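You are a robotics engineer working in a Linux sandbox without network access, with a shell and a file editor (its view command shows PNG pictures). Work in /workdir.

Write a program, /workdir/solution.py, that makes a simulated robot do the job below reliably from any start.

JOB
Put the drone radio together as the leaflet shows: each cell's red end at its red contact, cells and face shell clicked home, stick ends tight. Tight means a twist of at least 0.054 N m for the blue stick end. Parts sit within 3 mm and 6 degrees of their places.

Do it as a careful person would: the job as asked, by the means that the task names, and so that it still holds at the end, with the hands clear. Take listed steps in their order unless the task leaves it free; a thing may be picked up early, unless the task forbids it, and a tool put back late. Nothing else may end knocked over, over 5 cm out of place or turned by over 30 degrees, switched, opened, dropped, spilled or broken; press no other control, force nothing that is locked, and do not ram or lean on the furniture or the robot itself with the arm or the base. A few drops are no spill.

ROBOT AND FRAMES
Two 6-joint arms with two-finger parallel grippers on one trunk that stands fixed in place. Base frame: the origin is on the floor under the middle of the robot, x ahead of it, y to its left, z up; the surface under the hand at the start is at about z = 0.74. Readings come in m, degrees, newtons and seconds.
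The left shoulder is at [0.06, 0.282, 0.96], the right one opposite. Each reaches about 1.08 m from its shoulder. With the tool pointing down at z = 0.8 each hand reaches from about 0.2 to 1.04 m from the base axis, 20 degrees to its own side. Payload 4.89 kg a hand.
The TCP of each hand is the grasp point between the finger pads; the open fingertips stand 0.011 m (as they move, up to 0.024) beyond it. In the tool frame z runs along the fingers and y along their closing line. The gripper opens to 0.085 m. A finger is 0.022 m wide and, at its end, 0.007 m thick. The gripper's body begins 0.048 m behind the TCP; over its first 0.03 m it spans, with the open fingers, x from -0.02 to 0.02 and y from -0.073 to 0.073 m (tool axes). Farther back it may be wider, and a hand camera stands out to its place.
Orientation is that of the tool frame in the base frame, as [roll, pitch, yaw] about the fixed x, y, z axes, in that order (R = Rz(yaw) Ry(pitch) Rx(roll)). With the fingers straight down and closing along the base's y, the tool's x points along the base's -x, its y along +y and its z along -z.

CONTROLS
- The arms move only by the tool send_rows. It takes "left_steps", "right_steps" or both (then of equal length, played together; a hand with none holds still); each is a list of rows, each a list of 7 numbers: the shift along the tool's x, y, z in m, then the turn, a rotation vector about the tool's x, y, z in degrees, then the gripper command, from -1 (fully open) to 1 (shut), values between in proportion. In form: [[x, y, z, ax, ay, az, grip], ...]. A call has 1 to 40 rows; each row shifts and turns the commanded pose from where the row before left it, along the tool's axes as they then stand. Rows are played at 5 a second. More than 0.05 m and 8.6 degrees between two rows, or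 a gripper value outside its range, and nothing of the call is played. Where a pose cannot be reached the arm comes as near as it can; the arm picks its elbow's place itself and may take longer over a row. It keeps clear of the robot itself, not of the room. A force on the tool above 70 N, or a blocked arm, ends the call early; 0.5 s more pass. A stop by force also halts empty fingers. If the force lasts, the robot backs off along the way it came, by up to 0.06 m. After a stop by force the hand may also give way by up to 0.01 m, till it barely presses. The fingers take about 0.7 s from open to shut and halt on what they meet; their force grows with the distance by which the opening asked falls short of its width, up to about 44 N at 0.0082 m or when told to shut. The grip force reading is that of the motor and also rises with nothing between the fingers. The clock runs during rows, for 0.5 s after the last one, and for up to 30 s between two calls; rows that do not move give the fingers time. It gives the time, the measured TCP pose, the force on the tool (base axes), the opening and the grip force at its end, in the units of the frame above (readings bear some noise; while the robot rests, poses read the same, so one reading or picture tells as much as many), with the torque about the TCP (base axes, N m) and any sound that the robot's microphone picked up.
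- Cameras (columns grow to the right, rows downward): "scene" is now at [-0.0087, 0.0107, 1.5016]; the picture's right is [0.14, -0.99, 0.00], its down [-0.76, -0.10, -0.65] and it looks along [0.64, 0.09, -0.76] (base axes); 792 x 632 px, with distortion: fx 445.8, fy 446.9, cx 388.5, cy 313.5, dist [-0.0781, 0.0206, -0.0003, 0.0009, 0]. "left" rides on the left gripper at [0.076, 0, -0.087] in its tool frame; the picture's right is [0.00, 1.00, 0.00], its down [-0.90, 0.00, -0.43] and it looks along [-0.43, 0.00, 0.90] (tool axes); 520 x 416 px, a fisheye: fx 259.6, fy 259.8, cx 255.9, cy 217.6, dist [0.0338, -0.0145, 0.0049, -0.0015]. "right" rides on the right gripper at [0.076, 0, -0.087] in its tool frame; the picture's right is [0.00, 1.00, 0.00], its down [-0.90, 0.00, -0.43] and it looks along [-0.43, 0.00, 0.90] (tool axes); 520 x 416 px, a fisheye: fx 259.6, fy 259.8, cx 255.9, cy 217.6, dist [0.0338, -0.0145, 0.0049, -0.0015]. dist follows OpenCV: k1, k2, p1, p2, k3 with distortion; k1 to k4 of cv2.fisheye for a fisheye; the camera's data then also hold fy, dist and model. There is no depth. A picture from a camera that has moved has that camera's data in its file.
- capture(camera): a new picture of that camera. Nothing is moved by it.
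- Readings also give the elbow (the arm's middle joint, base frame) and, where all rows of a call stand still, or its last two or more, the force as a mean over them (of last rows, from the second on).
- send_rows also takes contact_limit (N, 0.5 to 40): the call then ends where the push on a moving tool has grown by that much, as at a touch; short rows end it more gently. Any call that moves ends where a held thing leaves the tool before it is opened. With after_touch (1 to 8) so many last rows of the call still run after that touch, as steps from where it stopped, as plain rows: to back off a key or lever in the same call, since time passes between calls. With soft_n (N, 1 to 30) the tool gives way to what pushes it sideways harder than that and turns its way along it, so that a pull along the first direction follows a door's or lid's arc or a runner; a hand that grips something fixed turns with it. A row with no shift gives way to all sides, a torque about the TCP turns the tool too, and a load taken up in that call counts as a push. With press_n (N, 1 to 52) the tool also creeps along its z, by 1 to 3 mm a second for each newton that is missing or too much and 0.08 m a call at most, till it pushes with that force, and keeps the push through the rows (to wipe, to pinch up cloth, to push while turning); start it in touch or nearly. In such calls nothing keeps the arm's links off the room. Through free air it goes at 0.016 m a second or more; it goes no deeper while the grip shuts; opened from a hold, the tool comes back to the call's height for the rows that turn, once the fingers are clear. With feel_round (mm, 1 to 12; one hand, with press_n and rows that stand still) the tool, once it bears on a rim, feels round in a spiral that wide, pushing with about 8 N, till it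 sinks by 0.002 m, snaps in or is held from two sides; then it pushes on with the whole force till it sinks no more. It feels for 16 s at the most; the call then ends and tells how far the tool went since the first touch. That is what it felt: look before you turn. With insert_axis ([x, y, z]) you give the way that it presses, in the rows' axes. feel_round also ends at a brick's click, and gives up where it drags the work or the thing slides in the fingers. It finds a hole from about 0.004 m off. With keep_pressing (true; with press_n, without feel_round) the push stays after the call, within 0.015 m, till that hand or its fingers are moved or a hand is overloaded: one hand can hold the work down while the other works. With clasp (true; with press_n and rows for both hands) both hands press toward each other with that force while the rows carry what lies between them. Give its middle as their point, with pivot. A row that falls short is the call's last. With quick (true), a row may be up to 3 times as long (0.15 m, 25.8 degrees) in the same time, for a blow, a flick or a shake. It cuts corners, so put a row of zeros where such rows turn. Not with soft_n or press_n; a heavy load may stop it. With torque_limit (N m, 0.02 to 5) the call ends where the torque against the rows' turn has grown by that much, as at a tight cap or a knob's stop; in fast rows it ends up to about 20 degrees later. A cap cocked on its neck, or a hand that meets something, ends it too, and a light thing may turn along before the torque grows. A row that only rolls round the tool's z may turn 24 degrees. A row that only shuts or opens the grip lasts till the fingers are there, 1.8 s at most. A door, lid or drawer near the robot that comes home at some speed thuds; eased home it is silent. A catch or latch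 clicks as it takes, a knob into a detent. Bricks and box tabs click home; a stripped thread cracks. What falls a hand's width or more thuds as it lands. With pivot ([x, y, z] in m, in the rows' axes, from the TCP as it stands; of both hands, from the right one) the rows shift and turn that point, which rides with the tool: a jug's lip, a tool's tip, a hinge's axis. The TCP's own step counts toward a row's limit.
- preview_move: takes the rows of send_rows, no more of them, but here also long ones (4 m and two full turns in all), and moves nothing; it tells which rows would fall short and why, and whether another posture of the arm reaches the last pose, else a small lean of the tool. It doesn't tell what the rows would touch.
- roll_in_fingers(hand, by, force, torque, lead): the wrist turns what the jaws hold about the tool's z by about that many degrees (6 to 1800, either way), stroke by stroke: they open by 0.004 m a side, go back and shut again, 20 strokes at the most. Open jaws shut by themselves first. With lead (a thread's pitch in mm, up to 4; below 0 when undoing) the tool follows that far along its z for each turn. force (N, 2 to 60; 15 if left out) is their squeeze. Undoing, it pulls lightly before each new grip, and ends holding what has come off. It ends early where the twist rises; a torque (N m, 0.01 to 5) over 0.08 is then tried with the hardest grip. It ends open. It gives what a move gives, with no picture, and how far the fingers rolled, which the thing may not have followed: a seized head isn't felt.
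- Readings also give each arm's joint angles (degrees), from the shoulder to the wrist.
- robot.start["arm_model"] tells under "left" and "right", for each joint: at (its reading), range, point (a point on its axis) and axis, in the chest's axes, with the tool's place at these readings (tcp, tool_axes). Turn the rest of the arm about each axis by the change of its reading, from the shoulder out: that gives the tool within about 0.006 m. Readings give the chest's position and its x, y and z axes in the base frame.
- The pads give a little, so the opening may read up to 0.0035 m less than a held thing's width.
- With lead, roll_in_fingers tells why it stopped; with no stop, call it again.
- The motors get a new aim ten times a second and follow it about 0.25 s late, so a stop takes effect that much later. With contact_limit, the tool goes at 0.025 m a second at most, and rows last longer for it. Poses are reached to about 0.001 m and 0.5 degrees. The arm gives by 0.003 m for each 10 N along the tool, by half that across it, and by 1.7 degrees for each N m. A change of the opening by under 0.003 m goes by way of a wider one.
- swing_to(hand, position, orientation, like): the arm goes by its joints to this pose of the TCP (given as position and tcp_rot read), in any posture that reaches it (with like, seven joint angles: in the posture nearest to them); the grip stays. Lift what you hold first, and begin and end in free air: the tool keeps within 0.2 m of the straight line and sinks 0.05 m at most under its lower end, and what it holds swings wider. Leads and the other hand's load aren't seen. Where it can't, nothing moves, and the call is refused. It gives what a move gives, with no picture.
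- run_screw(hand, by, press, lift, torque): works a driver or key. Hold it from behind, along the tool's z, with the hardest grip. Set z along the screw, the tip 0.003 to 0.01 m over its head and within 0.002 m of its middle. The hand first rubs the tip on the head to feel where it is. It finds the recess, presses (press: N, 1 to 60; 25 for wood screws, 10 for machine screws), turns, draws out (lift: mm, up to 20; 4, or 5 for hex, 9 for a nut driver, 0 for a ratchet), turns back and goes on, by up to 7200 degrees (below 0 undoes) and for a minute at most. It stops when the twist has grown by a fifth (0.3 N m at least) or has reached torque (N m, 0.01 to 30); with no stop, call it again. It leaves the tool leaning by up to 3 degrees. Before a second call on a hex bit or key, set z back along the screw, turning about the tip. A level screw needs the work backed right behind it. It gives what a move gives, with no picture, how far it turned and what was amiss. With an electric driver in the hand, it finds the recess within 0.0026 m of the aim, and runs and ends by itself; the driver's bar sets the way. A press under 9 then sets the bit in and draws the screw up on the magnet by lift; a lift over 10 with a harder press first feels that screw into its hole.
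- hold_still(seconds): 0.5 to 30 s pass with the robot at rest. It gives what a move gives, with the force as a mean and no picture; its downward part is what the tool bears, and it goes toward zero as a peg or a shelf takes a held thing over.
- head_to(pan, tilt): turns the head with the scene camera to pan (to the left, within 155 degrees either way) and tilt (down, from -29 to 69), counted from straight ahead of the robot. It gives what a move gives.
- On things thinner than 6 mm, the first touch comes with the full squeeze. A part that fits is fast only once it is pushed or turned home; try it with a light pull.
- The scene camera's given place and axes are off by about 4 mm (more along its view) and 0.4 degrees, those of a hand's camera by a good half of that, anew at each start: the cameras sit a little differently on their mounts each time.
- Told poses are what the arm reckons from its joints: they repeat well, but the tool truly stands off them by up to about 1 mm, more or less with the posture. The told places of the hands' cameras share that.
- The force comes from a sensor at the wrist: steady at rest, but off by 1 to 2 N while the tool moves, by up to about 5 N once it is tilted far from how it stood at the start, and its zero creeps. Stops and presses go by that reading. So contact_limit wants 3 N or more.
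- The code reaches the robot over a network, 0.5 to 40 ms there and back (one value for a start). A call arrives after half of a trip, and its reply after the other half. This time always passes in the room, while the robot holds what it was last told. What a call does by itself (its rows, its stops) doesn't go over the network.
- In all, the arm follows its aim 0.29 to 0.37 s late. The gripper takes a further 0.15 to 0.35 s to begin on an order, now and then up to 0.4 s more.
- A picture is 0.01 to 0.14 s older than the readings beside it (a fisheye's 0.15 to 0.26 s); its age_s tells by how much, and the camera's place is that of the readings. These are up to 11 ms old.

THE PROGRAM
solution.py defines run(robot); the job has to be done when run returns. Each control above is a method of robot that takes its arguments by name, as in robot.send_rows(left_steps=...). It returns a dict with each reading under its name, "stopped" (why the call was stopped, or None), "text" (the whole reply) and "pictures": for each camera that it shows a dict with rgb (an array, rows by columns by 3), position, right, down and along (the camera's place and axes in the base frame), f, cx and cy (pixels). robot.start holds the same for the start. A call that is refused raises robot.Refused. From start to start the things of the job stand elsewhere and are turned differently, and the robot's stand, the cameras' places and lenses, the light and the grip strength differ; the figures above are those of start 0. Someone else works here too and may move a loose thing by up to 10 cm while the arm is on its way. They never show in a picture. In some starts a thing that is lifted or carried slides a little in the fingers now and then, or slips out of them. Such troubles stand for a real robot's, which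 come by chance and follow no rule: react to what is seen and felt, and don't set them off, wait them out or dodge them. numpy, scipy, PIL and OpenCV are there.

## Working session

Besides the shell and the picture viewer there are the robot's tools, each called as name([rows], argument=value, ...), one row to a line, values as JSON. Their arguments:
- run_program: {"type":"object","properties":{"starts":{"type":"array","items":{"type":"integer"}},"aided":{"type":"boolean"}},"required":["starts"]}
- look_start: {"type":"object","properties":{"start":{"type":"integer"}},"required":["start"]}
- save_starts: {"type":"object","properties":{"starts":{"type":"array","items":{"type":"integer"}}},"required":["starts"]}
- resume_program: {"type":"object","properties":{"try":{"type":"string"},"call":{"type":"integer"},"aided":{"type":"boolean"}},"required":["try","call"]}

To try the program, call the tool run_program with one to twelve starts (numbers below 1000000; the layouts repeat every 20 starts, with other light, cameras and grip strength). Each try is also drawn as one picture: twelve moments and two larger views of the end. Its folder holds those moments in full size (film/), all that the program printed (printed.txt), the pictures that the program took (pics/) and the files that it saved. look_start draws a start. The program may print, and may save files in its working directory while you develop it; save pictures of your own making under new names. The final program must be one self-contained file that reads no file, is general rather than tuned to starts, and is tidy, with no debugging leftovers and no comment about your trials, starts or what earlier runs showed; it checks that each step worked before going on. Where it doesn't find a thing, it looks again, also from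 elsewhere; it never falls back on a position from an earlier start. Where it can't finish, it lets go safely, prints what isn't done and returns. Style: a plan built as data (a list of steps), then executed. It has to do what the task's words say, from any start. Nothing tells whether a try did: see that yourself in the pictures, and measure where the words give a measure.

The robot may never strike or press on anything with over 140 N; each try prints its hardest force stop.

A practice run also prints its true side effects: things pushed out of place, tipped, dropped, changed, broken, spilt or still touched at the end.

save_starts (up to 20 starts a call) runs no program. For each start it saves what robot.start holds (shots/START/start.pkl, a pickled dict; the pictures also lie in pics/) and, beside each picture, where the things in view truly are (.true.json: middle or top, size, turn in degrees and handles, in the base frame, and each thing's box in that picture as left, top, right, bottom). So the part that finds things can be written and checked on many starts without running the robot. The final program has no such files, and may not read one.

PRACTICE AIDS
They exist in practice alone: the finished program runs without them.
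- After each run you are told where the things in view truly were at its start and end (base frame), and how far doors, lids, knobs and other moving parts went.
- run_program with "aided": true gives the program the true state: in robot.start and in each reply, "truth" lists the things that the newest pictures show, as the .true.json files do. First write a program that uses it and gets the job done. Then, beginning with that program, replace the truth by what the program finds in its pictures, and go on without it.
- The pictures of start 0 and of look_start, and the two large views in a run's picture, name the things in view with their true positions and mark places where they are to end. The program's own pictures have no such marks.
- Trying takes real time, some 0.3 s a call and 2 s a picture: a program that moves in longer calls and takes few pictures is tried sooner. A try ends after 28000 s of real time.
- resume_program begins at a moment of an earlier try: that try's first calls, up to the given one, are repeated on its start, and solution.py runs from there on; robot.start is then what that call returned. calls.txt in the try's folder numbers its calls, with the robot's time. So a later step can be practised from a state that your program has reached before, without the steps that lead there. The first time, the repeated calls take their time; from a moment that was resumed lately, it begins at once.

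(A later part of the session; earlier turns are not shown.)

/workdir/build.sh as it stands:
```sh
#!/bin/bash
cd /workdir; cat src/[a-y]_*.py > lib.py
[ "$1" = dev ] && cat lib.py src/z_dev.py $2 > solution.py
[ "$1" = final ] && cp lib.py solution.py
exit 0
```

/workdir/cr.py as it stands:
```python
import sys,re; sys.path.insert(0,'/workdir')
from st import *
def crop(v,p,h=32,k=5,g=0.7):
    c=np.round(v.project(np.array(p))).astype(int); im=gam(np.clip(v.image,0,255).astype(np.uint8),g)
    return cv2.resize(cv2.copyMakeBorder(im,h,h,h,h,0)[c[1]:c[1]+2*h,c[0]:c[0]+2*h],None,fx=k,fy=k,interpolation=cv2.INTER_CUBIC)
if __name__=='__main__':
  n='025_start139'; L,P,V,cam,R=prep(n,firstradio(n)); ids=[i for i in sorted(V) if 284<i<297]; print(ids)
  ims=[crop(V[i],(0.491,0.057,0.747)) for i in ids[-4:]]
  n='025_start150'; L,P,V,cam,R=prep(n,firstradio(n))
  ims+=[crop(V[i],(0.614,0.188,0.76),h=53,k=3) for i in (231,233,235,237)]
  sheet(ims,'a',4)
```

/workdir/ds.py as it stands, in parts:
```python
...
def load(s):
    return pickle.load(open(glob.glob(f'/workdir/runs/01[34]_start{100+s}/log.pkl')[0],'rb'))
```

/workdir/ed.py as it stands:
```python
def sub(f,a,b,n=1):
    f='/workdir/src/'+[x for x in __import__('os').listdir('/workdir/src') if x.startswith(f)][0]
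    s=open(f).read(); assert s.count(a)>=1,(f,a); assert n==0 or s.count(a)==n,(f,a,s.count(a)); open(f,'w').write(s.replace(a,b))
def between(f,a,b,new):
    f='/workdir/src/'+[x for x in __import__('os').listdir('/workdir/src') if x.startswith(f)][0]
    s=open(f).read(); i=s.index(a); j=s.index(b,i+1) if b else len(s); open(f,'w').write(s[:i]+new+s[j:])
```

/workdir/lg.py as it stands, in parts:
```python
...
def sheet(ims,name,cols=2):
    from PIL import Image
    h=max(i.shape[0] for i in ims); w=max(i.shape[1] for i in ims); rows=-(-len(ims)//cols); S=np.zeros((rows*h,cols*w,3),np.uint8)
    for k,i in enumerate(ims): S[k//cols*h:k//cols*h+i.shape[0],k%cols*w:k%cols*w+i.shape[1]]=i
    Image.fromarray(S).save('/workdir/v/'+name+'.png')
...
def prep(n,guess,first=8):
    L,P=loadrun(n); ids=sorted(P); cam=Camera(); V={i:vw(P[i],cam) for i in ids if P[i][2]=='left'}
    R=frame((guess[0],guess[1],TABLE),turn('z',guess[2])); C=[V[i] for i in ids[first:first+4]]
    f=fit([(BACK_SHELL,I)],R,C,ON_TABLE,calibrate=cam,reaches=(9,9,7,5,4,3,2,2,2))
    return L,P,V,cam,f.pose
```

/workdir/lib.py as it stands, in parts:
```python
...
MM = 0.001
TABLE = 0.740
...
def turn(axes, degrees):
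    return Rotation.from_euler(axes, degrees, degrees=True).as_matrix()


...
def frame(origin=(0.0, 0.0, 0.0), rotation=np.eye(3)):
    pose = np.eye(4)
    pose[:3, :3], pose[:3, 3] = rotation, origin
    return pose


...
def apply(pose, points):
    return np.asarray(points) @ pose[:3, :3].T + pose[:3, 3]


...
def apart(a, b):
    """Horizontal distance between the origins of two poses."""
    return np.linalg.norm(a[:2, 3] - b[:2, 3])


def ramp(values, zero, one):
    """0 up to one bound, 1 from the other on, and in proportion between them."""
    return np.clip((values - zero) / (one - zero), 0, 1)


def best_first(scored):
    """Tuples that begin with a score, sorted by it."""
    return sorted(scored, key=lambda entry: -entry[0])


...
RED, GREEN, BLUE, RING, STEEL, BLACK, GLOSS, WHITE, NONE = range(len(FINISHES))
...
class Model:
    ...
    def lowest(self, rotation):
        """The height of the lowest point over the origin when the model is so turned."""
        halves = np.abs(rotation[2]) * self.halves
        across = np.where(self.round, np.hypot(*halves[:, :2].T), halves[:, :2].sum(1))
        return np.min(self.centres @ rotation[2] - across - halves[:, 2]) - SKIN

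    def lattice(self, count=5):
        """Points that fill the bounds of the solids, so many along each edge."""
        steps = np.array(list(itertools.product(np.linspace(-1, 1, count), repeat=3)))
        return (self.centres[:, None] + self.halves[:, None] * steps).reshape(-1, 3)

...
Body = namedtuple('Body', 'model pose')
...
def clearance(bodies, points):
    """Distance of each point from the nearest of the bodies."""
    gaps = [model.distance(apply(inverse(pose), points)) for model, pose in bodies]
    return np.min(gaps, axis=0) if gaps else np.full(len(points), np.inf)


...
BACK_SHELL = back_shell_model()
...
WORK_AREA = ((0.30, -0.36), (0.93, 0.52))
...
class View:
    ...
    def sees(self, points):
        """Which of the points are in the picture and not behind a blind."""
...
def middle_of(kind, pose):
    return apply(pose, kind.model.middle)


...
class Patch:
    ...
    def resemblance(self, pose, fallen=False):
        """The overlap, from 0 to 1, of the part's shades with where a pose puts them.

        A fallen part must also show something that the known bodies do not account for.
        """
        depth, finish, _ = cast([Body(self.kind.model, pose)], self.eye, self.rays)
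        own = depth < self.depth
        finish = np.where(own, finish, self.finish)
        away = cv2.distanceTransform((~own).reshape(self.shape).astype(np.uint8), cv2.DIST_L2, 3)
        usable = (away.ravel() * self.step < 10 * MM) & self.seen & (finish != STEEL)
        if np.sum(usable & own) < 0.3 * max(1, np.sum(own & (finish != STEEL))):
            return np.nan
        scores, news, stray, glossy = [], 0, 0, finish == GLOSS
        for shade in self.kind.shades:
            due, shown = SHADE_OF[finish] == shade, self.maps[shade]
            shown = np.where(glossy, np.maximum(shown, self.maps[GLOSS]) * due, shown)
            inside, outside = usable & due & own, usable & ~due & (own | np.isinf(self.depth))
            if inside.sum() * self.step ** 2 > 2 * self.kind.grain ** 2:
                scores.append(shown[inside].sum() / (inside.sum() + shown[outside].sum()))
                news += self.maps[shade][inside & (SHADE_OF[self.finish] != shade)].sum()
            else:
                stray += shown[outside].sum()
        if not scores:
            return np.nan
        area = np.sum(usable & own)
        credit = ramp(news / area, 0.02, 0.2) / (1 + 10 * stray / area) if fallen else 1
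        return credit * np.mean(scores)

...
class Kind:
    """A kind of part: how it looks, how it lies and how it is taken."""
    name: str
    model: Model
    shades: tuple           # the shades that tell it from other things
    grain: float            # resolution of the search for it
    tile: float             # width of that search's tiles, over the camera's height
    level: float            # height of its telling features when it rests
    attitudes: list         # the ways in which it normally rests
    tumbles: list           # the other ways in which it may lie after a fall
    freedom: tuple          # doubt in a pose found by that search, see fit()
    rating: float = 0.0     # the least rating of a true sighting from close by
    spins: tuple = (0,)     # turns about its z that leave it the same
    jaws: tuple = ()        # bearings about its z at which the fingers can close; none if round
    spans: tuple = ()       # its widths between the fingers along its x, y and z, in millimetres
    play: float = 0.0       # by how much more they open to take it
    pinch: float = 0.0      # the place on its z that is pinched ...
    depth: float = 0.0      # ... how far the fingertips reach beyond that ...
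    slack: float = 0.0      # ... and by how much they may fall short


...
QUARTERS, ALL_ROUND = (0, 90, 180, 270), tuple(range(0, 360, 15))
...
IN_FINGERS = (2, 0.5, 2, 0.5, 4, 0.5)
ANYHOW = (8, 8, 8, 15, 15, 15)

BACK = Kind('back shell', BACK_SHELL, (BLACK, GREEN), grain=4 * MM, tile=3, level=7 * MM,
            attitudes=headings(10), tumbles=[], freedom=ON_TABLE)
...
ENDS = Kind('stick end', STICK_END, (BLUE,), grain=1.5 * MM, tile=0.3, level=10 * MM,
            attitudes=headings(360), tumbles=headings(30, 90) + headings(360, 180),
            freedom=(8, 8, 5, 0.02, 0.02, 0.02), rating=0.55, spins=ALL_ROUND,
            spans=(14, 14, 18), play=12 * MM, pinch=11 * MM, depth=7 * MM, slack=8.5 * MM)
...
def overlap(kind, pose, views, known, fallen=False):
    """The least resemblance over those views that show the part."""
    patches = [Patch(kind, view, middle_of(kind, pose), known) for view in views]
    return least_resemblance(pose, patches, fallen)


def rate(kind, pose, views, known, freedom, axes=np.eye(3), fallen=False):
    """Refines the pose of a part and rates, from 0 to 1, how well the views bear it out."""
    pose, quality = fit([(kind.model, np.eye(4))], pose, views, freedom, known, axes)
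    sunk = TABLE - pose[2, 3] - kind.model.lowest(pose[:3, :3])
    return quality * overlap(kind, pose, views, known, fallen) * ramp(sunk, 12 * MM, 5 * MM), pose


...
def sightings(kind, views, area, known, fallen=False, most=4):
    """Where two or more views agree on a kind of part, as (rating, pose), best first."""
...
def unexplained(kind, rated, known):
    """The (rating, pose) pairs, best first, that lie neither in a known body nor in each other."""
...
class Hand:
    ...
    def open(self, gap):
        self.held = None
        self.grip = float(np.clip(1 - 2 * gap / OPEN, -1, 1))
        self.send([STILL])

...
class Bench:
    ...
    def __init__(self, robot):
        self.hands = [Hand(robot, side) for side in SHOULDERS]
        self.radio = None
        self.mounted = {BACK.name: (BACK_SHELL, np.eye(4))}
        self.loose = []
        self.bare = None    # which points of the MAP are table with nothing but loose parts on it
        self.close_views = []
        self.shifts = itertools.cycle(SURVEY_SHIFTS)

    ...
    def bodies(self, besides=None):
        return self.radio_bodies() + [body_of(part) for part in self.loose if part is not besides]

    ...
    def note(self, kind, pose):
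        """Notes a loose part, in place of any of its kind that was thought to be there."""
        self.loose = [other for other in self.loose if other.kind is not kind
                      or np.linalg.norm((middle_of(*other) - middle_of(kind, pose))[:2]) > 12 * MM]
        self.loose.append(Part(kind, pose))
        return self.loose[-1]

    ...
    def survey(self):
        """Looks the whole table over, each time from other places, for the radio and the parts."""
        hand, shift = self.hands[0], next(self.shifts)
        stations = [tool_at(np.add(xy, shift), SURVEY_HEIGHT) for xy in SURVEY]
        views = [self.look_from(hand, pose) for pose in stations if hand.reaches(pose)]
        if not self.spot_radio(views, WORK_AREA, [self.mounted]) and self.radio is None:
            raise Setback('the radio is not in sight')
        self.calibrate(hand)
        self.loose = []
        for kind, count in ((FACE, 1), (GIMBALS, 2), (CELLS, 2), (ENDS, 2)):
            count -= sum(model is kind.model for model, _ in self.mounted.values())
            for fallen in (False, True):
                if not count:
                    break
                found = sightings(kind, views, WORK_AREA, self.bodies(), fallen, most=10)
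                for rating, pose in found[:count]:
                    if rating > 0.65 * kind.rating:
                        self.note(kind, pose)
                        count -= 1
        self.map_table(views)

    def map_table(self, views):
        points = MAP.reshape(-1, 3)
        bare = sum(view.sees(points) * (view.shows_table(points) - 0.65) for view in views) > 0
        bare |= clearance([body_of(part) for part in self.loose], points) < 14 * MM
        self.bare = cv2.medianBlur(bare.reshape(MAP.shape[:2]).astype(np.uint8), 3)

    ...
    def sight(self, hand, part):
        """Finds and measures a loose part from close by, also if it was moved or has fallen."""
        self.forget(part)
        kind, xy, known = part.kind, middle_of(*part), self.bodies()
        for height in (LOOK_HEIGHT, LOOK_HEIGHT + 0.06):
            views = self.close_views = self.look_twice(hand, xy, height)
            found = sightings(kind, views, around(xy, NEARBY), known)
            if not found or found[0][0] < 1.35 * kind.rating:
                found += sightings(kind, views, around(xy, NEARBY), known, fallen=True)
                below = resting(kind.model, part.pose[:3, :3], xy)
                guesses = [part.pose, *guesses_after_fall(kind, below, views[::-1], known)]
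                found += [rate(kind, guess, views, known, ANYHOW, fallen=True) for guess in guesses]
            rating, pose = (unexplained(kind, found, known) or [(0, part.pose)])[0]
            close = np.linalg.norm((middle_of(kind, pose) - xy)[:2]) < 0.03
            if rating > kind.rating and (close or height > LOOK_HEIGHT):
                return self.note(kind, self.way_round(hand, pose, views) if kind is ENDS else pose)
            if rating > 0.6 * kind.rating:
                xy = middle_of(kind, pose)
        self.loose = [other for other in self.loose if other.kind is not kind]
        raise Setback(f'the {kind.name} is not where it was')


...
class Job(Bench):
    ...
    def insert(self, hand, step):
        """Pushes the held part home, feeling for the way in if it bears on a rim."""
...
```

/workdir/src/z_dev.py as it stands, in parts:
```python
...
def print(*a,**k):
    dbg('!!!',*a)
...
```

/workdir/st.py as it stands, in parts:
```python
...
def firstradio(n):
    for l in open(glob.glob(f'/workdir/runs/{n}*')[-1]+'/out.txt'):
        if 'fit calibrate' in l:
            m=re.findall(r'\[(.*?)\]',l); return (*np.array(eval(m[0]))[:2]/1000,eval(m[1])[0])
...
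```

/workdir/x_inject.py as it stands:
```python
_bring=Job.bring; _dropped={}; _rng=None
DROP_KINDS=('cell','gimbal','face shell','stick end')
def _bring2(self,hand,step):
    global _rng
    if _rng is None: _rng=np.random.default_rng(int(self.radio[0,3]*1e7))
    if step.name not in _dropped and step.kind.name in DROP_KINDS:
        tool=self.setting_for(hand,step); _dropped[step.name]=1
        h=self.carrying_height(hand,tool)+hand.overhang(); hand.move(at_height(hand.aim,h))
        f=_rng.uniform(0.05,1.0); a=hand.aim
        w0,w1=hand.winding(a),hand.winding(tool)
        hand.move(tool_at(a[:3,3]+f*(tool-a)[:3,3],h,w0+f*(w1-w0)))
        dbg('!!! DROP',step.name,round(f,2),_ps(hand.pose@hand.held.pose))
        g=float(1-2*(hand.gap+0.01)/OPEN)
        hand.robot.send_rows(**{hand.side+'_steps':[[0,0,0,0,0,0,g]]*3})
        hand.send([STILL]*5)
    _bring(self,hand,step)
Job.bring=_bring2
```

```bash
cd /workdir && grep -h 'sight stick end' runs/030_start254/out.txt | cut -c1-150 | awk 'NR>4' | head -70; echo; grep -h 'sight stick end 8\|sight stick end 7' runs/029*/out.txt runs/030*/out.txt | cut -c1-130 | head -30
```

```text
   sight stick end 2  
   sight stick end 2 fallen 
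   sight stick end 8  0.54 [461, -54, 750]  ; 0.41 [464, -215, 751]  ; 0.00 [830, 198, 748] 
   sight stick end 2  0.91 [461, -54, 749] 
   sight stick end 2  0.17 [462, -210, 745]  ; 0.17 [462, -223, 744] 
   sight stick end 2 fallen 0.52 [465, -213, 744] [0.04, 1.0, -0.07] ; 0.08 [461, -251, 744] [-0.19, 0.96, 0.2] ; 0.08 [458, -349, 744] [0.16, 0.99, -
   sight stick end 2  0.20 [462, -223, 746]  ; 0.19 [462, -210, 748]  ; 0.03 [458, -244, 747] 
   sight stick end 2 fallen 0.52 [465, -213, 746] [-0.02, -1.0, 0.06] ; 0.08 [469, -249, 747] [-0.09, -0.97, 0.22] ; 0.06 [450, -348, 742] [-0.16, -0.
   sight stick end 2  0.53 [481, 31, 756] 
   sight stick end 2 fallen 0.53 [480, 31, 764] [0.27, -0.03, 0.96]
   sight stick end 2  0.17 [587, 319, 745]  ; 0.14 [586, 306, 744] 
   sight stick end 2 fallen 0.52 [588, 308, 746] [0.03, 1.0, 0.07]
   sight stick end 2  0.20 [587, 318, 746]  ; 0.19 [585, 306, 746] 
   sight stick end 2 fallen 0.55 [589, 315, 746] [0.06, -0.94, -0.34]
   sight stick end 2  0.54 [588, 430, 757] 
   sight stick end 2 fallen 0.57 [588, 430, 764] [0.28, -0.04, 0.96]
   sight stick end 2  0.18 [573, 434, 745]  ; 0.15 [574, 420, 743] 
   sight stick end 2 fallen 0.54 [576, 430, 745] [0.18, -0.92, -0.35]
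   sight stick end 2  0.21 [574, 434, 744]  ; 0.17 [574, 420, 743] 
   sight stick end 2 fallen 0.57 [576, 430, 745] [0.11, -0.96, -0.25]
   sight stick end 2  0.12 [599, 465, 741]  ; 0.10 [591, 454, 751] 
   sight stick end 2 fallen 0.56 [598, 462, 747] [-0.55, -0.84, 0.0]
   sight stick end 2  0.19 [592, 452, 749]  ; 0.19 [599, 464, 743] 
   sight stick end 2 fallen 0.54 [594, 455, 745] [0.58, 0.81, -0.12]
   sight stick end 8  0.43 [600, 463, 743]  ; 0.00 [878, 451, 749]  ; 0.00 [831, 251, 748] 
   sight stick end 2  0.16 [593, 452, 748]  ; 0.13 [598, 465, 742] 
   sight stick end 2 fallen 0.53 [595, 455, 745] [0.58, 0.81, -0.1]
   sight stick end 2  0.20 [593, 452, 747]  ; 0.17 [599, 464, 742] 
   sight stick end 2 fallen 0.58 [595, 455, 746] [0.59, 0.78, -0.2]
   sight stick end 2  0.57 [589, 428, 756] 
   sight stick end 2 fallen 0.57 [589, 428, 762] [0.29, -0.04, 0.96]
   sight stick end 2  0.19 [485, 415, 744]  ; 0.11 [477, 427, 752] 
   sight stick end 2 fallen 0.47 [481, 425, 749] [0.43, -0.88, 0.2]
   sight stick end 2  0.23 [485, 415, 744]  ; 0.17 [479, 428, 753] 
   sight stick end 2 fallen 0.57 [481, 425, 749] [0.55, -0.81, -0.19]
   sight stick end 2  0.12 [507, 461, 742]  ; 0.10 [500, 450, 751] 
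   sight stick end 2 fallen 0.56 [507, 458, 747] [-0.5, -0.87, 0.0]
   sight stick end 2  0.20 [507, 461, 743]  ; 0.19 [502, 448, 748] 
   sight stick end 2 fallen 0.58 [504, 451, 746] [0.57, 0.77, -0.28]
   sight stick end 2  0.52 [504, 427, 758] 
   sight stick end 2 fallen 0.55 [503, 427, 766] [0.28, -0.05, 0.96]
   sight stick end 2  0.47 [505, 426, 763] 
   sight stick end 2 fallen 0.55 [504, 427, 763] [0.24, -0.04, 0.97]
   sight stick end 2  0.16 [484, 417, 744]  ; 0.13 [474, 427, 751] 
   sight stick end 2 fallen 0.55 [484, 420, 746] [0.54, -0.83, -0.14]
   sight stick end 2  0.20 [482, 403, 743]  ; 0.15 [473, 412, 748] 
   sight stick end 2 fallen 0.58 [481, 406, 747] [-0.61, 0.79, 0.01] ; 0.50 [469, 412, 764] [-0.65, 0.76, 0.08]
   sight stick end 2  0.56 [469, 427, 757] 
   sight stick end 2 fallen 0.54 [469, 427, 762] [0.29, -0.05, 0.95] ; 0.29 [463, 427, 778] [0.84, -0.03, -0.55]
   sight stick end 2  
   sight stick end 2 fallen 0.71 [563, 231, 778] [-0.43, 0.89, -0.15]
   sight stick end 2  
   sight stick end 2 fallen 0.68 [563, 230, 778] [-0.47, 0.88, -0.01]
   sight stick end 2  0.19 [539, 458, 744]  ; 0.16 [530, 467, 749] 
   sight stick end 2 fallen 0.51 [539, 462, 747] [0.66, -0.73, -0.16] ; 0.44 [529, 464, 765] [0.68, -0.72, -0.12]
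   sight stick end 2  0.24 [540, 459, 743]  ; 0.20 [530, 468, 752] 
   sight stick end 2 fallen 0.57 [538, 462, 749] [-0.63, 0.77, 0.1] ; 0.53 [529, 466, 766] [0.65, -0.75, -0.15]
   sight stick end 2  0.17 [583, 370, 745]  ; 0.15 [576, 359, 748] 
   sight stick end 2 fallen 0.52 [583, 366, 748] [0.53, 0.84, -0.14]
   sight stick end 2  0.20 [584, 369, 743]  ; 0.20 [579, 356, 746] 
   sight stick end 2 fallen 0.52 [584, 366, 747] [-0.48, -0.88, -0.01]
   sight stick end 2  0.56 [588, 329, 758] 
   sight stick end 2 fallen 0.56 [588, 329, 764] [0.28, -0.04, 0.96]
   sight stick end 2  0.16 [502, 303, 747]  ; 0.14 [507, 316, 743] 
   sight stick end 2 fallen 0.51 [508, 312, 746] [0.54, 0.84, -0.11]
   sight stick end 2  0.21 [508, 315, 744]  ; 0.19 [502, 302, 750] 
   sight stick end 2 fallen 0.51 [508, 312, 747] [-0.55, -0.81, 0.17]
   sight stick end 6  0.21 [510, 314, 742]  ; 0.18 [503, 302, 741]  ; 0.00 [818, 367, 748] 
   sight stick end 6 fallen 0.16 [719, 74, 814] [0.68, -0.08, -0.73] ; 0.14 [733, 74, 804] [-0.93, -0.15, 0.34] ; 0.00 [503, 259, 787] [0.43, 0.89, -0

   sight stick end 8  0.85 [673, -125, 750]  ; 0.85 [589, -154, 759]  ; 0.13 [465, -325, 739] 
   sight stick end 8  0.77 [647, -59, 749]  ; 0.73 [617, -136, 749]  ; 0.16 [615, -325, 741] 
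   sight stick end 8  0.66 [539, -46, 749]  ; 0.63 [538, 50, 749]  ; 0.12 [466, -276, 739] 
   sight stick end 8  0.77 [584, -88, 750]  ; 0.76 [641, -55, 749]  ; 0.19 [465, -324, 740] 
   sight stick end 8  0.81 [729, -11, 750]  ; 0.79 [588, -46, 749]  ; 0.23 [565, -225, 742] 
   sight stick end 8  0.80 [780, 30, 750]  ; 0.73 [625, -121, 749]  ; 0.19 [566, -224, 741] 
   sight stick end 8  0.69 [658, -15, 750]  ; 0.65 [463, -55, 748]  ; 0.17 [465, -225, 741] 
   sight stick end 8  0.82 [642, -81, 758]  ; 0.68 [536, -124, 750]  ; 0.16 [464, -324, 740] 
   sight stick end 8  0.82 [726, -49, 749]  ; 0.80 [689, -182, 749]  ; 0.19 [514, -275, 741] 
   sight stick end 8  0.72 [608, -8, 749]  ; 0.68 [703, -20, 749]  ; 0.17 [515, -276, 741] 
   sight stick end 8  0.80 [665, -89, 750]  ; 0.79 [728, -184, 749]  ; 0.08 [616, -326, 739] 
   sight stick end 8  0.78 [710, -145, 749]  ; 0.72 [407, -98, 749]  ; 0.18 [466, -275, 741] 
   sight stick end 8  0.70 [628, 5, 750]  ; 0.69 [668, -76, 750]  ; 0.23 [515, -225, 742] 
   sight stick end 8  0.77 [664, -239, 749]  ; 0.70 [511, -124, 749]  ; 0.18 [515, -324, 740] 
   sight stick end 8  0.81 [723, -8, 749]  ; 0.75 [792, -28, 750]  ; 0.19 [565, -275, 741] 
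   sight stick end 8  0.84 [665, -77, 749]  ; 0.81 [743, -82, 749]  ; 0.16 [565, -325, 740] 
   sight stick end 8  0.73 [689, -105, 749]  ; 0.73 [735, 158, 750]  ; 0.12 [516, -275, 739] 
   sight stick end 8  0.77 [607, -213, 749]  ; 0.71 [782, -136, 749]  ; 0.14 [515, -275, 740] 
   sight stick end 8  0.72 [669, -136, 749]  ; 0.72 [735, -120, 749]  ; 0.18 [566, -374, 740] 
   sight stick end 8  0.72 [706, -11, 750]  ; 0.62 [537, -73, 750]  ; 0.25 [565, -211, 751] 
   sight stick end 8  0.74 [647, -58, 750]  ; 0.73 [618, -135, 748]  ; 0.09 [617, -325, 739] 
   sight stick end 8  0.76 [724, -8, 749]  ; 0.70 [792, -28, 750]  ; 0.21 [565, -275, 742] 
   sight stick end 8  0.82 [658, -14, 749]  ; 0.76 [462, -54, 748]  ; 0.28 [464, -224, 743] 
   sight stick end 8  0.54 [461, -54, 750]  ; 0.41 [464, -215, 751]  ; 0.00 [830, 198, 748] 
   sight stick end 8  0.43 [600, 463, 743]  ; 0.00 [878, 451, 749]  ; 0.00 [831, 251, 748] 
   sight stick end 8  0.74 [607, -8, 750]  ; 0.72 [703, -20, 749]  ; 0.18 [515, -276, 741] 
```

```bash
cd /workdir && cat st.py | head -20; OMP_NUM_THREADS=1 timeout 500 python mkcases.py cases3.pkl 028 030_start244
```

```text
import sys,re; sys.path.insert(0,'/workdir')
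from lg import *
def stations(n):
    out=[];k=None;radio=None
    for l in open(glob.glob(f'/workdir/runs/{n}*')[-1]+'/out.txt'):
        if 'open<shut<pick' in l:
            g=float(re.search(r' g([\d.]+)/',l)[1]); k={14:ENDS,40:GIMBALS}.get(round(g/2)*2); H=[]
        elif 'capture left look<look_from<take_stock' in l and k: H.append([int(l.split()[0][1:])])
        elif 'fit measure_radio back 1' in l and k and H:
            m=re.findall(r'\[(.*?)\]',l); H[-1].append(frame(np.array(eval(m[0]))/1000,turn('z',eval(m[1])[0])))
        elif '>>>' in l and k and len(H)==2: out.append((k,l.split()[1],H)); k=None
        elif '!!!' in l: k=None
    return out
def firstradio(n):
    for l in open(glob.glob(f'/workdir/runs/{n}*')[-1]+'/out.txt'):
        if 'fit calibrate' in l:
            m=re.findall(r'\[(.*?)\]',l); return (*np.array(eval(m[0]))[:2]/1000,eval(m[1])[0])
if __name__=='__main__':
  ims=[]
  for n in ('022_start126','022_start129','022_start131','022_start132'):
37 {'cell': 1, 'gimbal': 6, 'face shell': 10, 'stick end': 20}
```

```bash
cd /workdir && cat > /tmp/plug.py <<'E'
import sys,re; sys.path.insert(0,'/workdir')
from st import *
n='030_start254'; L,P,V,cam,R=prep(n,firstradio(n)); caps=[]; cases=[]
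for l in open(f'/workdir/runs/{n}/out.txt'):
    m=re.match(r'#(\d+) capture (\w+)',l)
    if m: caps.append(int(m[1]))
    m=re.match(r'   sight stick end 2 fallen ([\d.]+) (\[.*?\])',l)
    if m and caps[-1]>280:
        a,b=caps[-2:]; c=np.array(eval(m[2]))/1000
        cases.append(dict(run=n,name='stick end',ids=(a,b),pics=[P[a][:3],P[b][:3]],cam=(cam.hue,cam.correction),radio=frame((0.5783,0.1479,TABLE),turn('z',-90.3)),mounted=[0,1,2,3,4,5],truth=dict(centre=c,tilt=0),others=[],xy=V[b].tool[:2,3]))
pickle.dump(cases,open('/workdir/plug.pkl','wb')); print(len(cases))
E
OMP_NUM_THREADS=1 python /tmp/plug.py
cat > /workdir/tend.py <<'E'
from tfall import *
if __name__=='__main__':
    C=[c for f in ('cases1','cases2','cases3') for c in pickle.load(open(f+'.pkl','rb')) if c['name']=='stick end']; Q=pickle.load(open('plug.pkl','rb'))
    R=np.array(Pool(2).map(one,C+Q,1)); R[:,0]*=ENDS.rating; T=R[:len(C)]
    print('true',len(C),np.sort(T[T[:,1]<5,0]).round(2)); print('off',[(i,*T[i,:2].round(2)) for i in range(len(C)) if T[i,1]>=5])
    print('low',[(i,C[i]['run'],C[i]['ids'],T[i,0].round(2)) for i in np.argsort(T[:,0])[:6]])
    print('plug',np.sort(R[len(C):,0]).round(2))
E
OMP_NUM_THREADS=1 timeout 550 python tend.py
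```

```text
31
true 67 [0.72 0.79 0.79 0.82 0.83 0.83 0.84 0.84 0.84 0.85 0.87 0.87 0.87 0.88 0.88 0.88 0.89 0.89 0.89 0.89 0.89 0.89 0.9  0.9  0.9  0.9  0.9  0.91 0.91 0.91 0.91 0.91 0.91 0.91 0.91 0.91 0.92 0.92 0.92
 0.92 0.92 0.92 0.93 0.93 0.93 0.93 0.93 0.94 0.94 0.97 0.97 0.97 0.98 0.98 0.98 0.98 0.98 0.98 0.99 0.99]
off [(4, np.float64(0.89), np.float64(134.86)), (18, np.float64(0.94), np.float64(151.49)), (23, np.float64(0.89), np.float64(97.79)), (50, np.float64(0.0), np.float64(990.76)), (55, np.float64(0.0), np.float64(1027.47)), (59, np.float64(0.0), np.float64(95.82)), (60, np.float64(0.87), np.float64(62.26))]
low [(np.int64(59), '028_start221', (342, 344), np.float64(0.0)), (np.int64(50), '028_start207', (433, 435), np.float64(0.0)), (np.int64(55), '028_start217', (493, 495), np.float64(0.0)), (np.int64(25), '025_start167', (518, 520), np.float64(0.72)), (np.int64(56), '028_start217', (497, 499), np.float64(0.79)), (np.int64(27), '025_start167', (539, 541), np.float64(0.79))]
plug [0.51 0.51 0.52 0.52 0.52 0.53 0.54 0.54 0.54 0.55 0.55 0.55 0.56 0.56 0.56 0.56 0.56 0.57 0.57 0.57 0.57 0.58 0.58 0.58 0.58 0.58 0.59 0.59 0.59 0.65 0.67]
```

```bash
cd /workdir && cp -r src /tmp/src_h && python - <<'E'
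from ed import *
sub('c_',"""        away = cv2.distanceTransform((~own).reshape(self.shape).astype(np.uint8), cv2.DIST_L2, 3)
        usable = (away.ravel() * self.step < 10 * MM) & self.seen & (finish != STEEL)
""","""        away = cv2.distanceTransform((~own).reshape(self.shape).astype(np.uint8), cv2.DIST_L2, 3)
        away = away.ravel() * self.step
        usable = (away < 10 * MM) & self.seen & (finish != STEEL)
""")
sub('c_',"""                scores.append(shown[inside].sum() / (inside.sum() + shown[outside].sum()))
""","""                spill = shown[outside] @ np.where(away[outside] > 3 * MM, self.kind.overrun, 1)
                scores.append(shown[inside].sum() / (inside.sum() + spill))
""")
sub('d_',"""    spins: tuple = (0,) ""","""    overrun: float = 1.0    # the weight of its shades well beyond its outline, as on a plug
    spins: tuple = (0,) """)
sub('d_',"rating=0.55, spins=ALL_ROUND,","rating=0.6, overrun=3, spins=ALL_ROUND,")
E
./build.sh final && OMP_NUM_THREADS=1 timeout 550 python tend.py
```

```text
true 67 [0.72 0.79 0.79 0.82 0.83 0.83 0.84 0.84 0.85 0.85 0.87 0.87 0.87 0.88 0.88 0.88 0.89 0.89 0.89 0.89 0.89 0.89 0.9  0.9  0.9  0.9  0.9  0.91 0.91 0.91 0.91 0.91 0.91 0.91 0.91 0.91 0.92 0.92 0.92
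 0.92 0.92 0.92 0.93 0.93 0.93 0.93 0.93 0.94 0.94 0.97 0.97 0.97 0.98 0.98 0.98 0.98 0.98 0.98 0.99 0.99]
off [(4, np.float64(0.89), np.float64(134.86)), (18, np.float64(0.94), np.float64(151.49)), (23, np.float64(0.89), np.float64(97.79)), (50, np.float64(0.0), np.float64(990.76)), (55, np.float64(0.0), np.float64(1027.47)), (59, np.float64(0.0), np.float64(95.82)), (60, np.float64(0.87), np.float64(62.26))]
low [(np.int64(59), '028_start221', (342, 344), np.float64(0.0)), (np.int64(50), '028_start207', (433, 435), np.float64(0.0)), (np.int64(55), '028_start217', (493, 495), np.float64(0.0)), (np.int64(25), '025_start167', (518, 520), np.float64(0.72)), (np.int64(56), '028_start217', (497, 499), np.float64(0.79)), (np.int64(27), '025_start167', (539, 541), np.float64(0.79))]
plug [0.38 0.39 0.4  0.41 0.41 0.42 0.42 0.42 0.42 0.42 0.43 0.43 0.43 0.45 0.45 0.45 0.46 0.46 0.47 0.47 0.47 0.48 0.54 0.55 0.55 0.55 0.56 0.56 0.59 0.65 0.67]
```

```bash
cd /workdir && cat > tsurv.py <<'E'
from st import *
from multiprocessing import Pool
cv2.setNumThreads(1)
def one(n):
    L,P,V,cam,R=prep(n,firstradio(n)); groups=[]; prev=-9; rad=None; out=[]
    for l in open(f'/workdir/runs/{n}/out.txt'):
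        m=re.match(r'#(\d+) capture left look<look_from<survey',l)
        if m:
            i=int(m[1])
            if i-prev>2: groups.append([])
            groups[-1].append(i); prev=i
    for g in groups[:1]+groups[1:3]:
        vs=[V[i] for i in g]; T={tuple(t['centre']):t for i in g for t in P[i][3] if t['name'] in('blue stick end','blue plug')}
        for fallen in (False,True):
            f=sightings(ENDS,vs,WORK_AREA,[Body(BACK_SHELL,R)],fallen,most=10); s=[]
            for r,p in f[:4]:
                c=min(T,key=lambda c:np.linalg.norm(middle_of(ENDS,p)-c)); d=np.linalg.norm(middle_of(ENDS,p)-c)
                s.append(f"{r:.2f}{(T[c]['name'][-4:]+str(T[c]['tilt'])) if d<0.025 else '?'}")
            out.append(f"{n[-12:]} #{g[0]} {'F' if fallen else 'U'} {' '.join(s)}")
    return '\n'.join(out)
if __name__=='__main__':
    print('\n'.join(Pool(2).map(one,sys.argv[1:],1)))
E
for d in runs/02[578]* runs/030*; do c=$(grep -c 'sight stick end [678] fallen' $d/out.txt); [ $c != 0 ] && echo -n "$(basename $d) "; done; echo
OMP_NUM_THREADS=1 timeout 560 python tsurv.py 030_start254 030_start229 029_start225 030_start257 028_start217 028_start221 028_start207 028_start223
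```

```text
025_start150 028_start219 030_start254 
030_start254 #3 U 0.82 end0 0.76 end0 0.18plug90 0.00?
030_start254 #3 F 0.81 end0 0.75 end0 0.42plug90 0.00?
030_start254 #213 U 0.54 end0 0.32plug90 0.00? 0.00?
030_start254 #213 F 0.55plug90 0.54 end0 0.00? 0.00?
030_start254 #425 U 0.87 end0 0.32plug90 0.00? 0.00?
030_start254 #425 F 0.86 end0 0.57plug90 0.48? 0.47?
030_start229 #3 U 0.70 end0 0.69 end0 0.15plug90 0.00?
030_start229 #3 F 0.74 end0 0.73 end0 0.68? 0.67?
029_start225 #3 U 0.85 end0 0.85 end0 0.09plug90 0.00?
029_start225 #3 F 0.86 end0 0.85 end0 0.50plug90 0.50?
030_start257 #3 U 0.74 end0 0.72 end0 0.11plug90 0.00?
030_start257 #3 F 0.77? 0.75 end0 0.74 end0 0.56?
028_start217 #3 U 0.80 end0 0.77 end0 0.11plug90 0.00?
028_start217 #3 F 0.80 end0 0.80 end0 0.45plug90 0.38?
028_start221 #3 U 0.77 end0 0.74 end0 0.08plug90 0.00?
028_start221 #3 F 0.77 end0 0.74 end0 0.50? 0.50plug90
028_start207 #3 U 0.87 end0 0.84 end0 0.10plug90 0.00?
028_start207 #3 F 0.86 end0 0.83 end0 0.63? 0.44plug90
028_start223 #3 U 0.68 end0 0.67 end0 0.12plug90 0.00?
028_start223 #3 F 0.73 end0 0.69 end0 0.63plug90 0.00?
```

```bash
cd /workdir && cat > /tmp/fp.py <<'E'
import sys; sys.path.insert(0,'/workdir')
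from cr import *
ims=[]
for n in ('030_start229','030_start257','028_start207','028_start221'):
    L,P,V,cam,R=prep(n,firstradio(n)); vs=[V[i] for i in sorted(V)[:8]]
    f=sightings(ENDS,vs,WORK_AREA,[Body(BACK_SHELL,R)],True,most=10)
    T=[t['centre'] for i in sorted(V)[:8] for t in P[i][3] if t['name'] in('blue stick end','blue plug')]
    for r,p in f:
        c=middle_of(ENDS,p)
        if r>0.45 and np.linalg.norm(np.array(T)-c,axis=1).min()>0.025:
            print(n,round(r,2),np.round(c*1000),np.round(p[:3,2],2),'radio',R[:2,3].round(3))
            s=sorted([v for v in vs if v.sees(c[None])[0]],key=lambda v:apart(v.pose,p))[:2]
            ims+=[crop(v,c,h=40,k=3,g=1) for v in s]
sheet(ims,'a',6)
E
OMP_NUM_THREADS=1 python /tmp/fp.py
```

```text
030_start229 0.68 [848.  13. 807.] [ 0.76  0.1  -0.64] radio [0.61 0.13]
030_start229 0.67 [845. -58. 810.] [ 0.74 -0.09 -0.66] radio [0.61 0.13]
030_start229 0.46 [860.  14. 801.] [-0.91 -0.01  0.4 ] radio [0.61 0.13]
030_start257 0.77 [831.  30. 810.] [ 0.71  0.13 -0.69] radio [0.62 0.15]
030_start257 0.56 [835. 103. 813.] [ 0.74 -0.17 -0.65] radio [0.62 0.15]
030_start257 0.52 [846. 101. 803.] [-0.69  0.16  0.7 ] radio [0.62 0.15]
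028_start207 0.63 [767.  11. 813.] [ 0.64  0.07 -0.77] radio [0.57 0.17]
028_start221 0.5 [824. -19. 813.] [ 0.7   0.   -0.71] radio [0.61 0.1 ]
```

View /workdir/v/a.png

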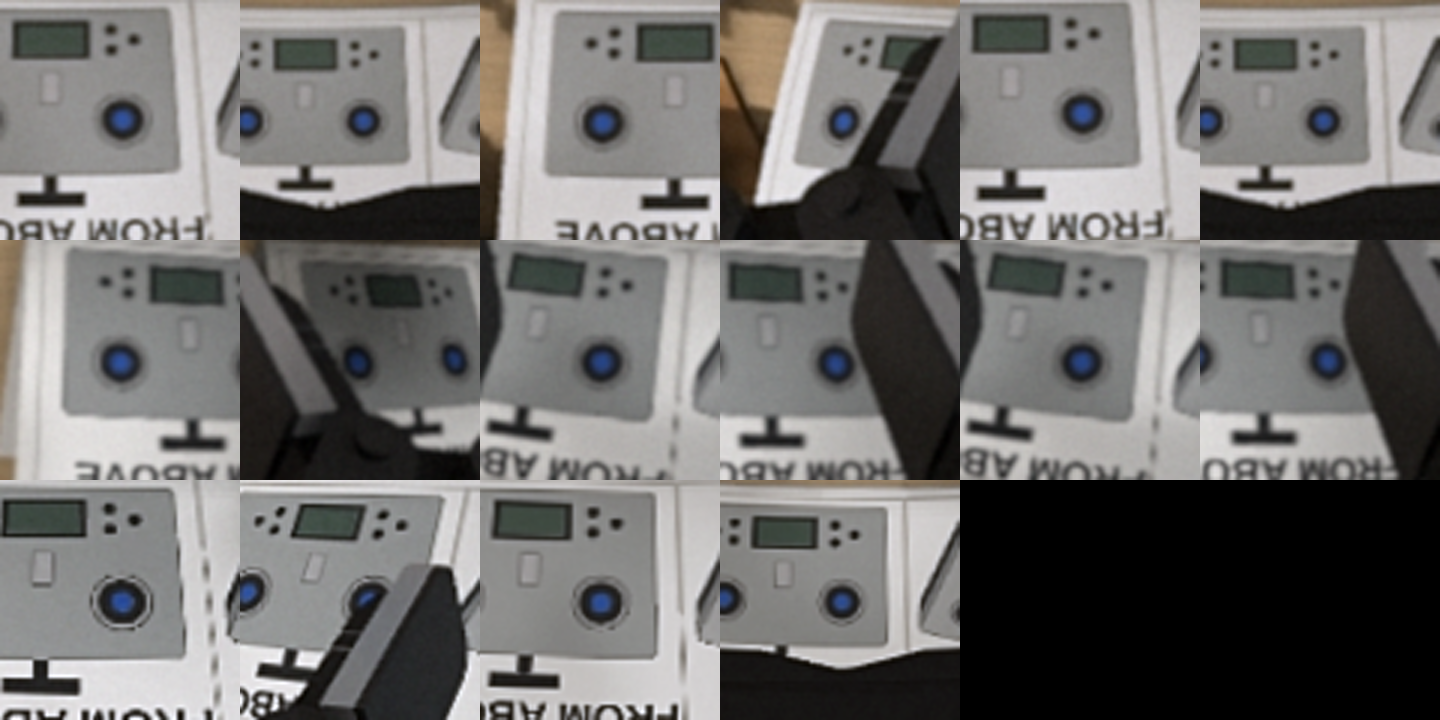

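```bash
cd /workdir && python - <<'E'
from ed import *
sub('d_',"""    sunk = TABLE - pose[2, 3] - kind.model.lowest(pose[:3, :3])
    return quality * overlap(kind, pose, views, known, fallen) * ramp(sunk, 12 * MM, 5 * MM), pose
""","""    rise = pose[2, 3] + kind.model.lowest(pose[:3, :3]) - TABLE
    afloat = min(rise - PROP_HEIGHT, clearance(known, apply(pose, kind.model.lattice(3))).min())
    credible = ramp(max(-rise, afloat * fallen), 12 * MM, 5 * MM)
    return credible * quality * overlap(kind, pose, views, known, fallen), pose
""")
sub('d_',"""ANYHOW = (8, 8, 8, 15, 15, 15)
""","""ANYHOW = (8, 8, 8, 15, 15, 15)
PROP_HEIGHT = 20 * MM   # of the blocks and rests on which a part may lie
""")
sub('f_',"""            for fallen in (False, True):
                if not count:
                    break
                found = sightings(kind, views, WORK_AREA, self.bodies(), fallen, most=10)
                for rating, pose in found[:count]:
                    if rating > 0.65 * kind.rating:
                        self.note(kind, pose)
                        count -= 1
        self.map_table(views)
""","""            for pose in self.likeliest(kind, count, views) if count else []:
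                self.note(kind, pose)
        self.map_table(views)

    def likeliest(self, kind, count, views):
        \"\"\"Where so many parts of a kind seem to be. Places searched in vain come last.\"\"\"
        found, known = [], self.bodies()
        searched = [part.pose for part in self.missed if part.kind is kind]
        for fallen in (False, True):
            found += sightings(kind, views, WORK_AREA, known, fallen, most=10)
            ranked = best_first((rating - sum(apart(pose, place) < 0.03 for place in searched), pose)
                                for rating, pose in unexplained(kind, found, known)
                                if rating > 0.65 * kind.rating)
            if sum(merit > 0 for merit, _ in ranked) >= count:
                break
        return [pose for _, pose in ranked[:count]]
""")
sub('f_',"""        self.loose = []
        self.bare = None """,'''        self.loose = []
        self.missed = []    # parts that a close look did not find where they were thought to be
        self.bare = None ''')
sub('f_',"""        self.loose = [other for other in self.loose if other.kind is not kind]
        raise Setback""","""        self.loose = [other for other in self.loose if other.kind is not kind]
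        self.missed.append(part)
        raise Setback""")
E
./build.sh final && awk 'length>100{print FILENAME": "FNR": "length}' lib.py; sed -n '/def survey/,/def map_table/p' lib.py
OMP_NUM_THREADS=1 timeout 560 python tsurv.py 030_start254 030_start229 030_start257 028_start207
```

```text
lib.py: 1163: 101
    def survey(self):
        """Looks the whole table over, each time from other places, for the radio and the parts."""
        hand, shift = self.hands[0], next(self.shifts)
        stations = [tool_at(np.add(xy, shift), SURVEY_HEIGHT) for xy in SURVEY]
        views = [self.look_from(hand, pose) for pose in stations if hand.reaches(pose)]
        if not self.spot_radio(views, WORK_AREA, [self.mounted]) and self.radio is None:
            raise Setback('the radio is not in sight')
        self.calibrate(hand)
        self.loose = []
        for kind, count in ((FACE, 1), (GIMBALS, 2), (CELLS, 2), (ENDS, 2)):
            count -= sum(model is kind.model for model, _ in self.mounted.values())
            for pose in self.likeliest(kind, count, views) if count else []:
                self.note(kind, pose)
        self.map_table(views)

    def likeliest(self, kind, count, views):
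        """Where so many parts of a kind seem to be. Places searched in vain come last."""
        found, known = [], self.bodies()
        searched = [part.pose for part in self.missed if part.kind is kind]
        for fallen in (False, True):
            found += sightings(kind, views, WORK_AREA, known, fallen, most=10)
            ranked = best_first((rating - sum(apart(pose, place) < 0.03 for place in searched), pose)
                                for rating, pose in unexplained(kind, found, known)
                                if rating > 0.65 * kind.rating)
            if sum(merit > 0 for merit, _ in ranked) >= count:
                break
        return [pose for _, pose in ranked[:count]]

    def map_table(self, views):
030_start254 #3 U 0.82 end0 0.76 end0 0.18plug90 0.00?
030_start254 #3 F 0.81 end0 0.75 end0 0.42plug90 0.00?
030_start254 #213 U 0.54 end0 0.32plug90 0.00? 0.00?
030_start254 #213 F 0.55plug90 0.54 end0 0.00? 0.00?
030_start254 #425 U 0.87 end0 0.32plug90 0.00? 0.00?
030_start254 #425 F 0.57plug90 0.04? 0.00? 0.00?
030_start229 #3 U 0.70 end0 0.69 end0 0.15plug90 0.00?
030_start229 #3 F 0.74 end0 0.73 end0 0.44plug90 0.21?
030_start257 #3 U 0.74 end0 0.72 end0 0.11plug90 0.00?
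030_start257 #3 F 0.75 end0 0.74 end0 0.50plug90 0.00?
028_start207 #3 U 0.87 end0 0.84 end0 0.10plug90 0.00?
028_start207 #3 F 0.86 end0 0.83 end0 0.44plug90 0.00?
```

```bash
cd /workdir && python - <<'E'
from ed import *
sub('f_',"""            ranked = best_first((rating - sum(apart(pose, place) < 0.03 for place in searched), pose)
""","""            ranked = best_first((rating - sum(apart(pose, old) < 0.03 for old in searched), pose)
""")
E
./build.sh final; cat > /tmp/sl3.py <<'E'
import re,sys,glob,numpy as np
D={}
for d in sorted(glob.glob('/workdir/runs/02[4578]*')):
    L=open(d+'/out.txt').read().split('\n')
    for i,l in enumerate(L):
        m=re.search(r'DROP (?:\w+ )?(cell|stick end) [\d.]+ (\[.*?\])',l)
        if m:
            k=m[1][-4:].strip(); p=np.array(eval(m[2]))
            S=lambda xs:{tuple(eval(a)) for x in xs for a in re.findall(k+r'(\[.*?\])',x)}
            old=S([x for x in L[:i] if x.startswith('   T')][-14:]); nx=[x for x in L[i:] if x.startswith('   T')][:4]
            new=[a for a in S(nx) if all(np.linalg.norm(np.subtract(a,o))>3 for o in old)]
            if new: D.setdefault(k,[]).append(min((np.array(a[:2])-p[:2] for a in new),key=np.linalg.norm))
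for k,v in D.items(): print(k,len(v),np.sort(np.linalg.norm(v,axis=1)).round().astype(int))
E
python /tmp/sl3.py
```

```text
cell 64 [  0   1   1   1   2   2   2   2   2   2   2   3   3   3   4   4   4   4
   5   5   5   5   6   6   7   7   8   8   8   8   9   9  11  12  12  12
  12  14  15  15  16  17  18  19  20  22  22  24  29  33  33  34  41  62
  62  64  64  68  69  86 111 119 209 530]
end 53 [ 0  0  0  0  0  0  0  1  1  1  1  1  1  1  1  1  1  1  1  1  1  1  1  1
  1  1  1  2  2  4  8  9  9 11 13 15 15 23 24 27 28 31 40 46 49 50 50 56
 61 73 81 91 92]
```

```bash
cd /workdir && for f in cases2 cases3; do OMP_NUM_THREADS=1 timeout 280 python tfall.py $f.pkl | cut -c1-150; done
```

```text
7 207 stick end (433, 435) [601 157 781] t 88 -> [  0.   990.76   0.     1.26   0.  ]
9 213 cell (48, 50) [625  30 749] t 176 -> [  1.88 210.43  83.4    3.35   1.88]
16 217 stick end (493, 495) [708 100 747] t 88 -> [   0.   1027.47    0.      1.83    0.  ]
24 221 stick end (342, 344) [747 -27 749] t 0 -> [ 0.   95.82  0.    0.81  0.  ]
27 223 stick end (296, 298) [708 -87 747] t 86 -> [ 1.45 62.26  0.48  2.74  1.45]
208 s 37 found 32 wrong 2 median [ 1.62  1.27 19.01  3.17  0.  ]
```

```bash
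cd /workdir && ./build.sh dev x_inject.py && (OMP_NUM_THREADS=1 nohup sh -c 'python tfall.py cases2.pkl; python tfall.py cases1.pkl' > /tmp/tf.txt 2>&1 &)
```

```text
(no output)
```

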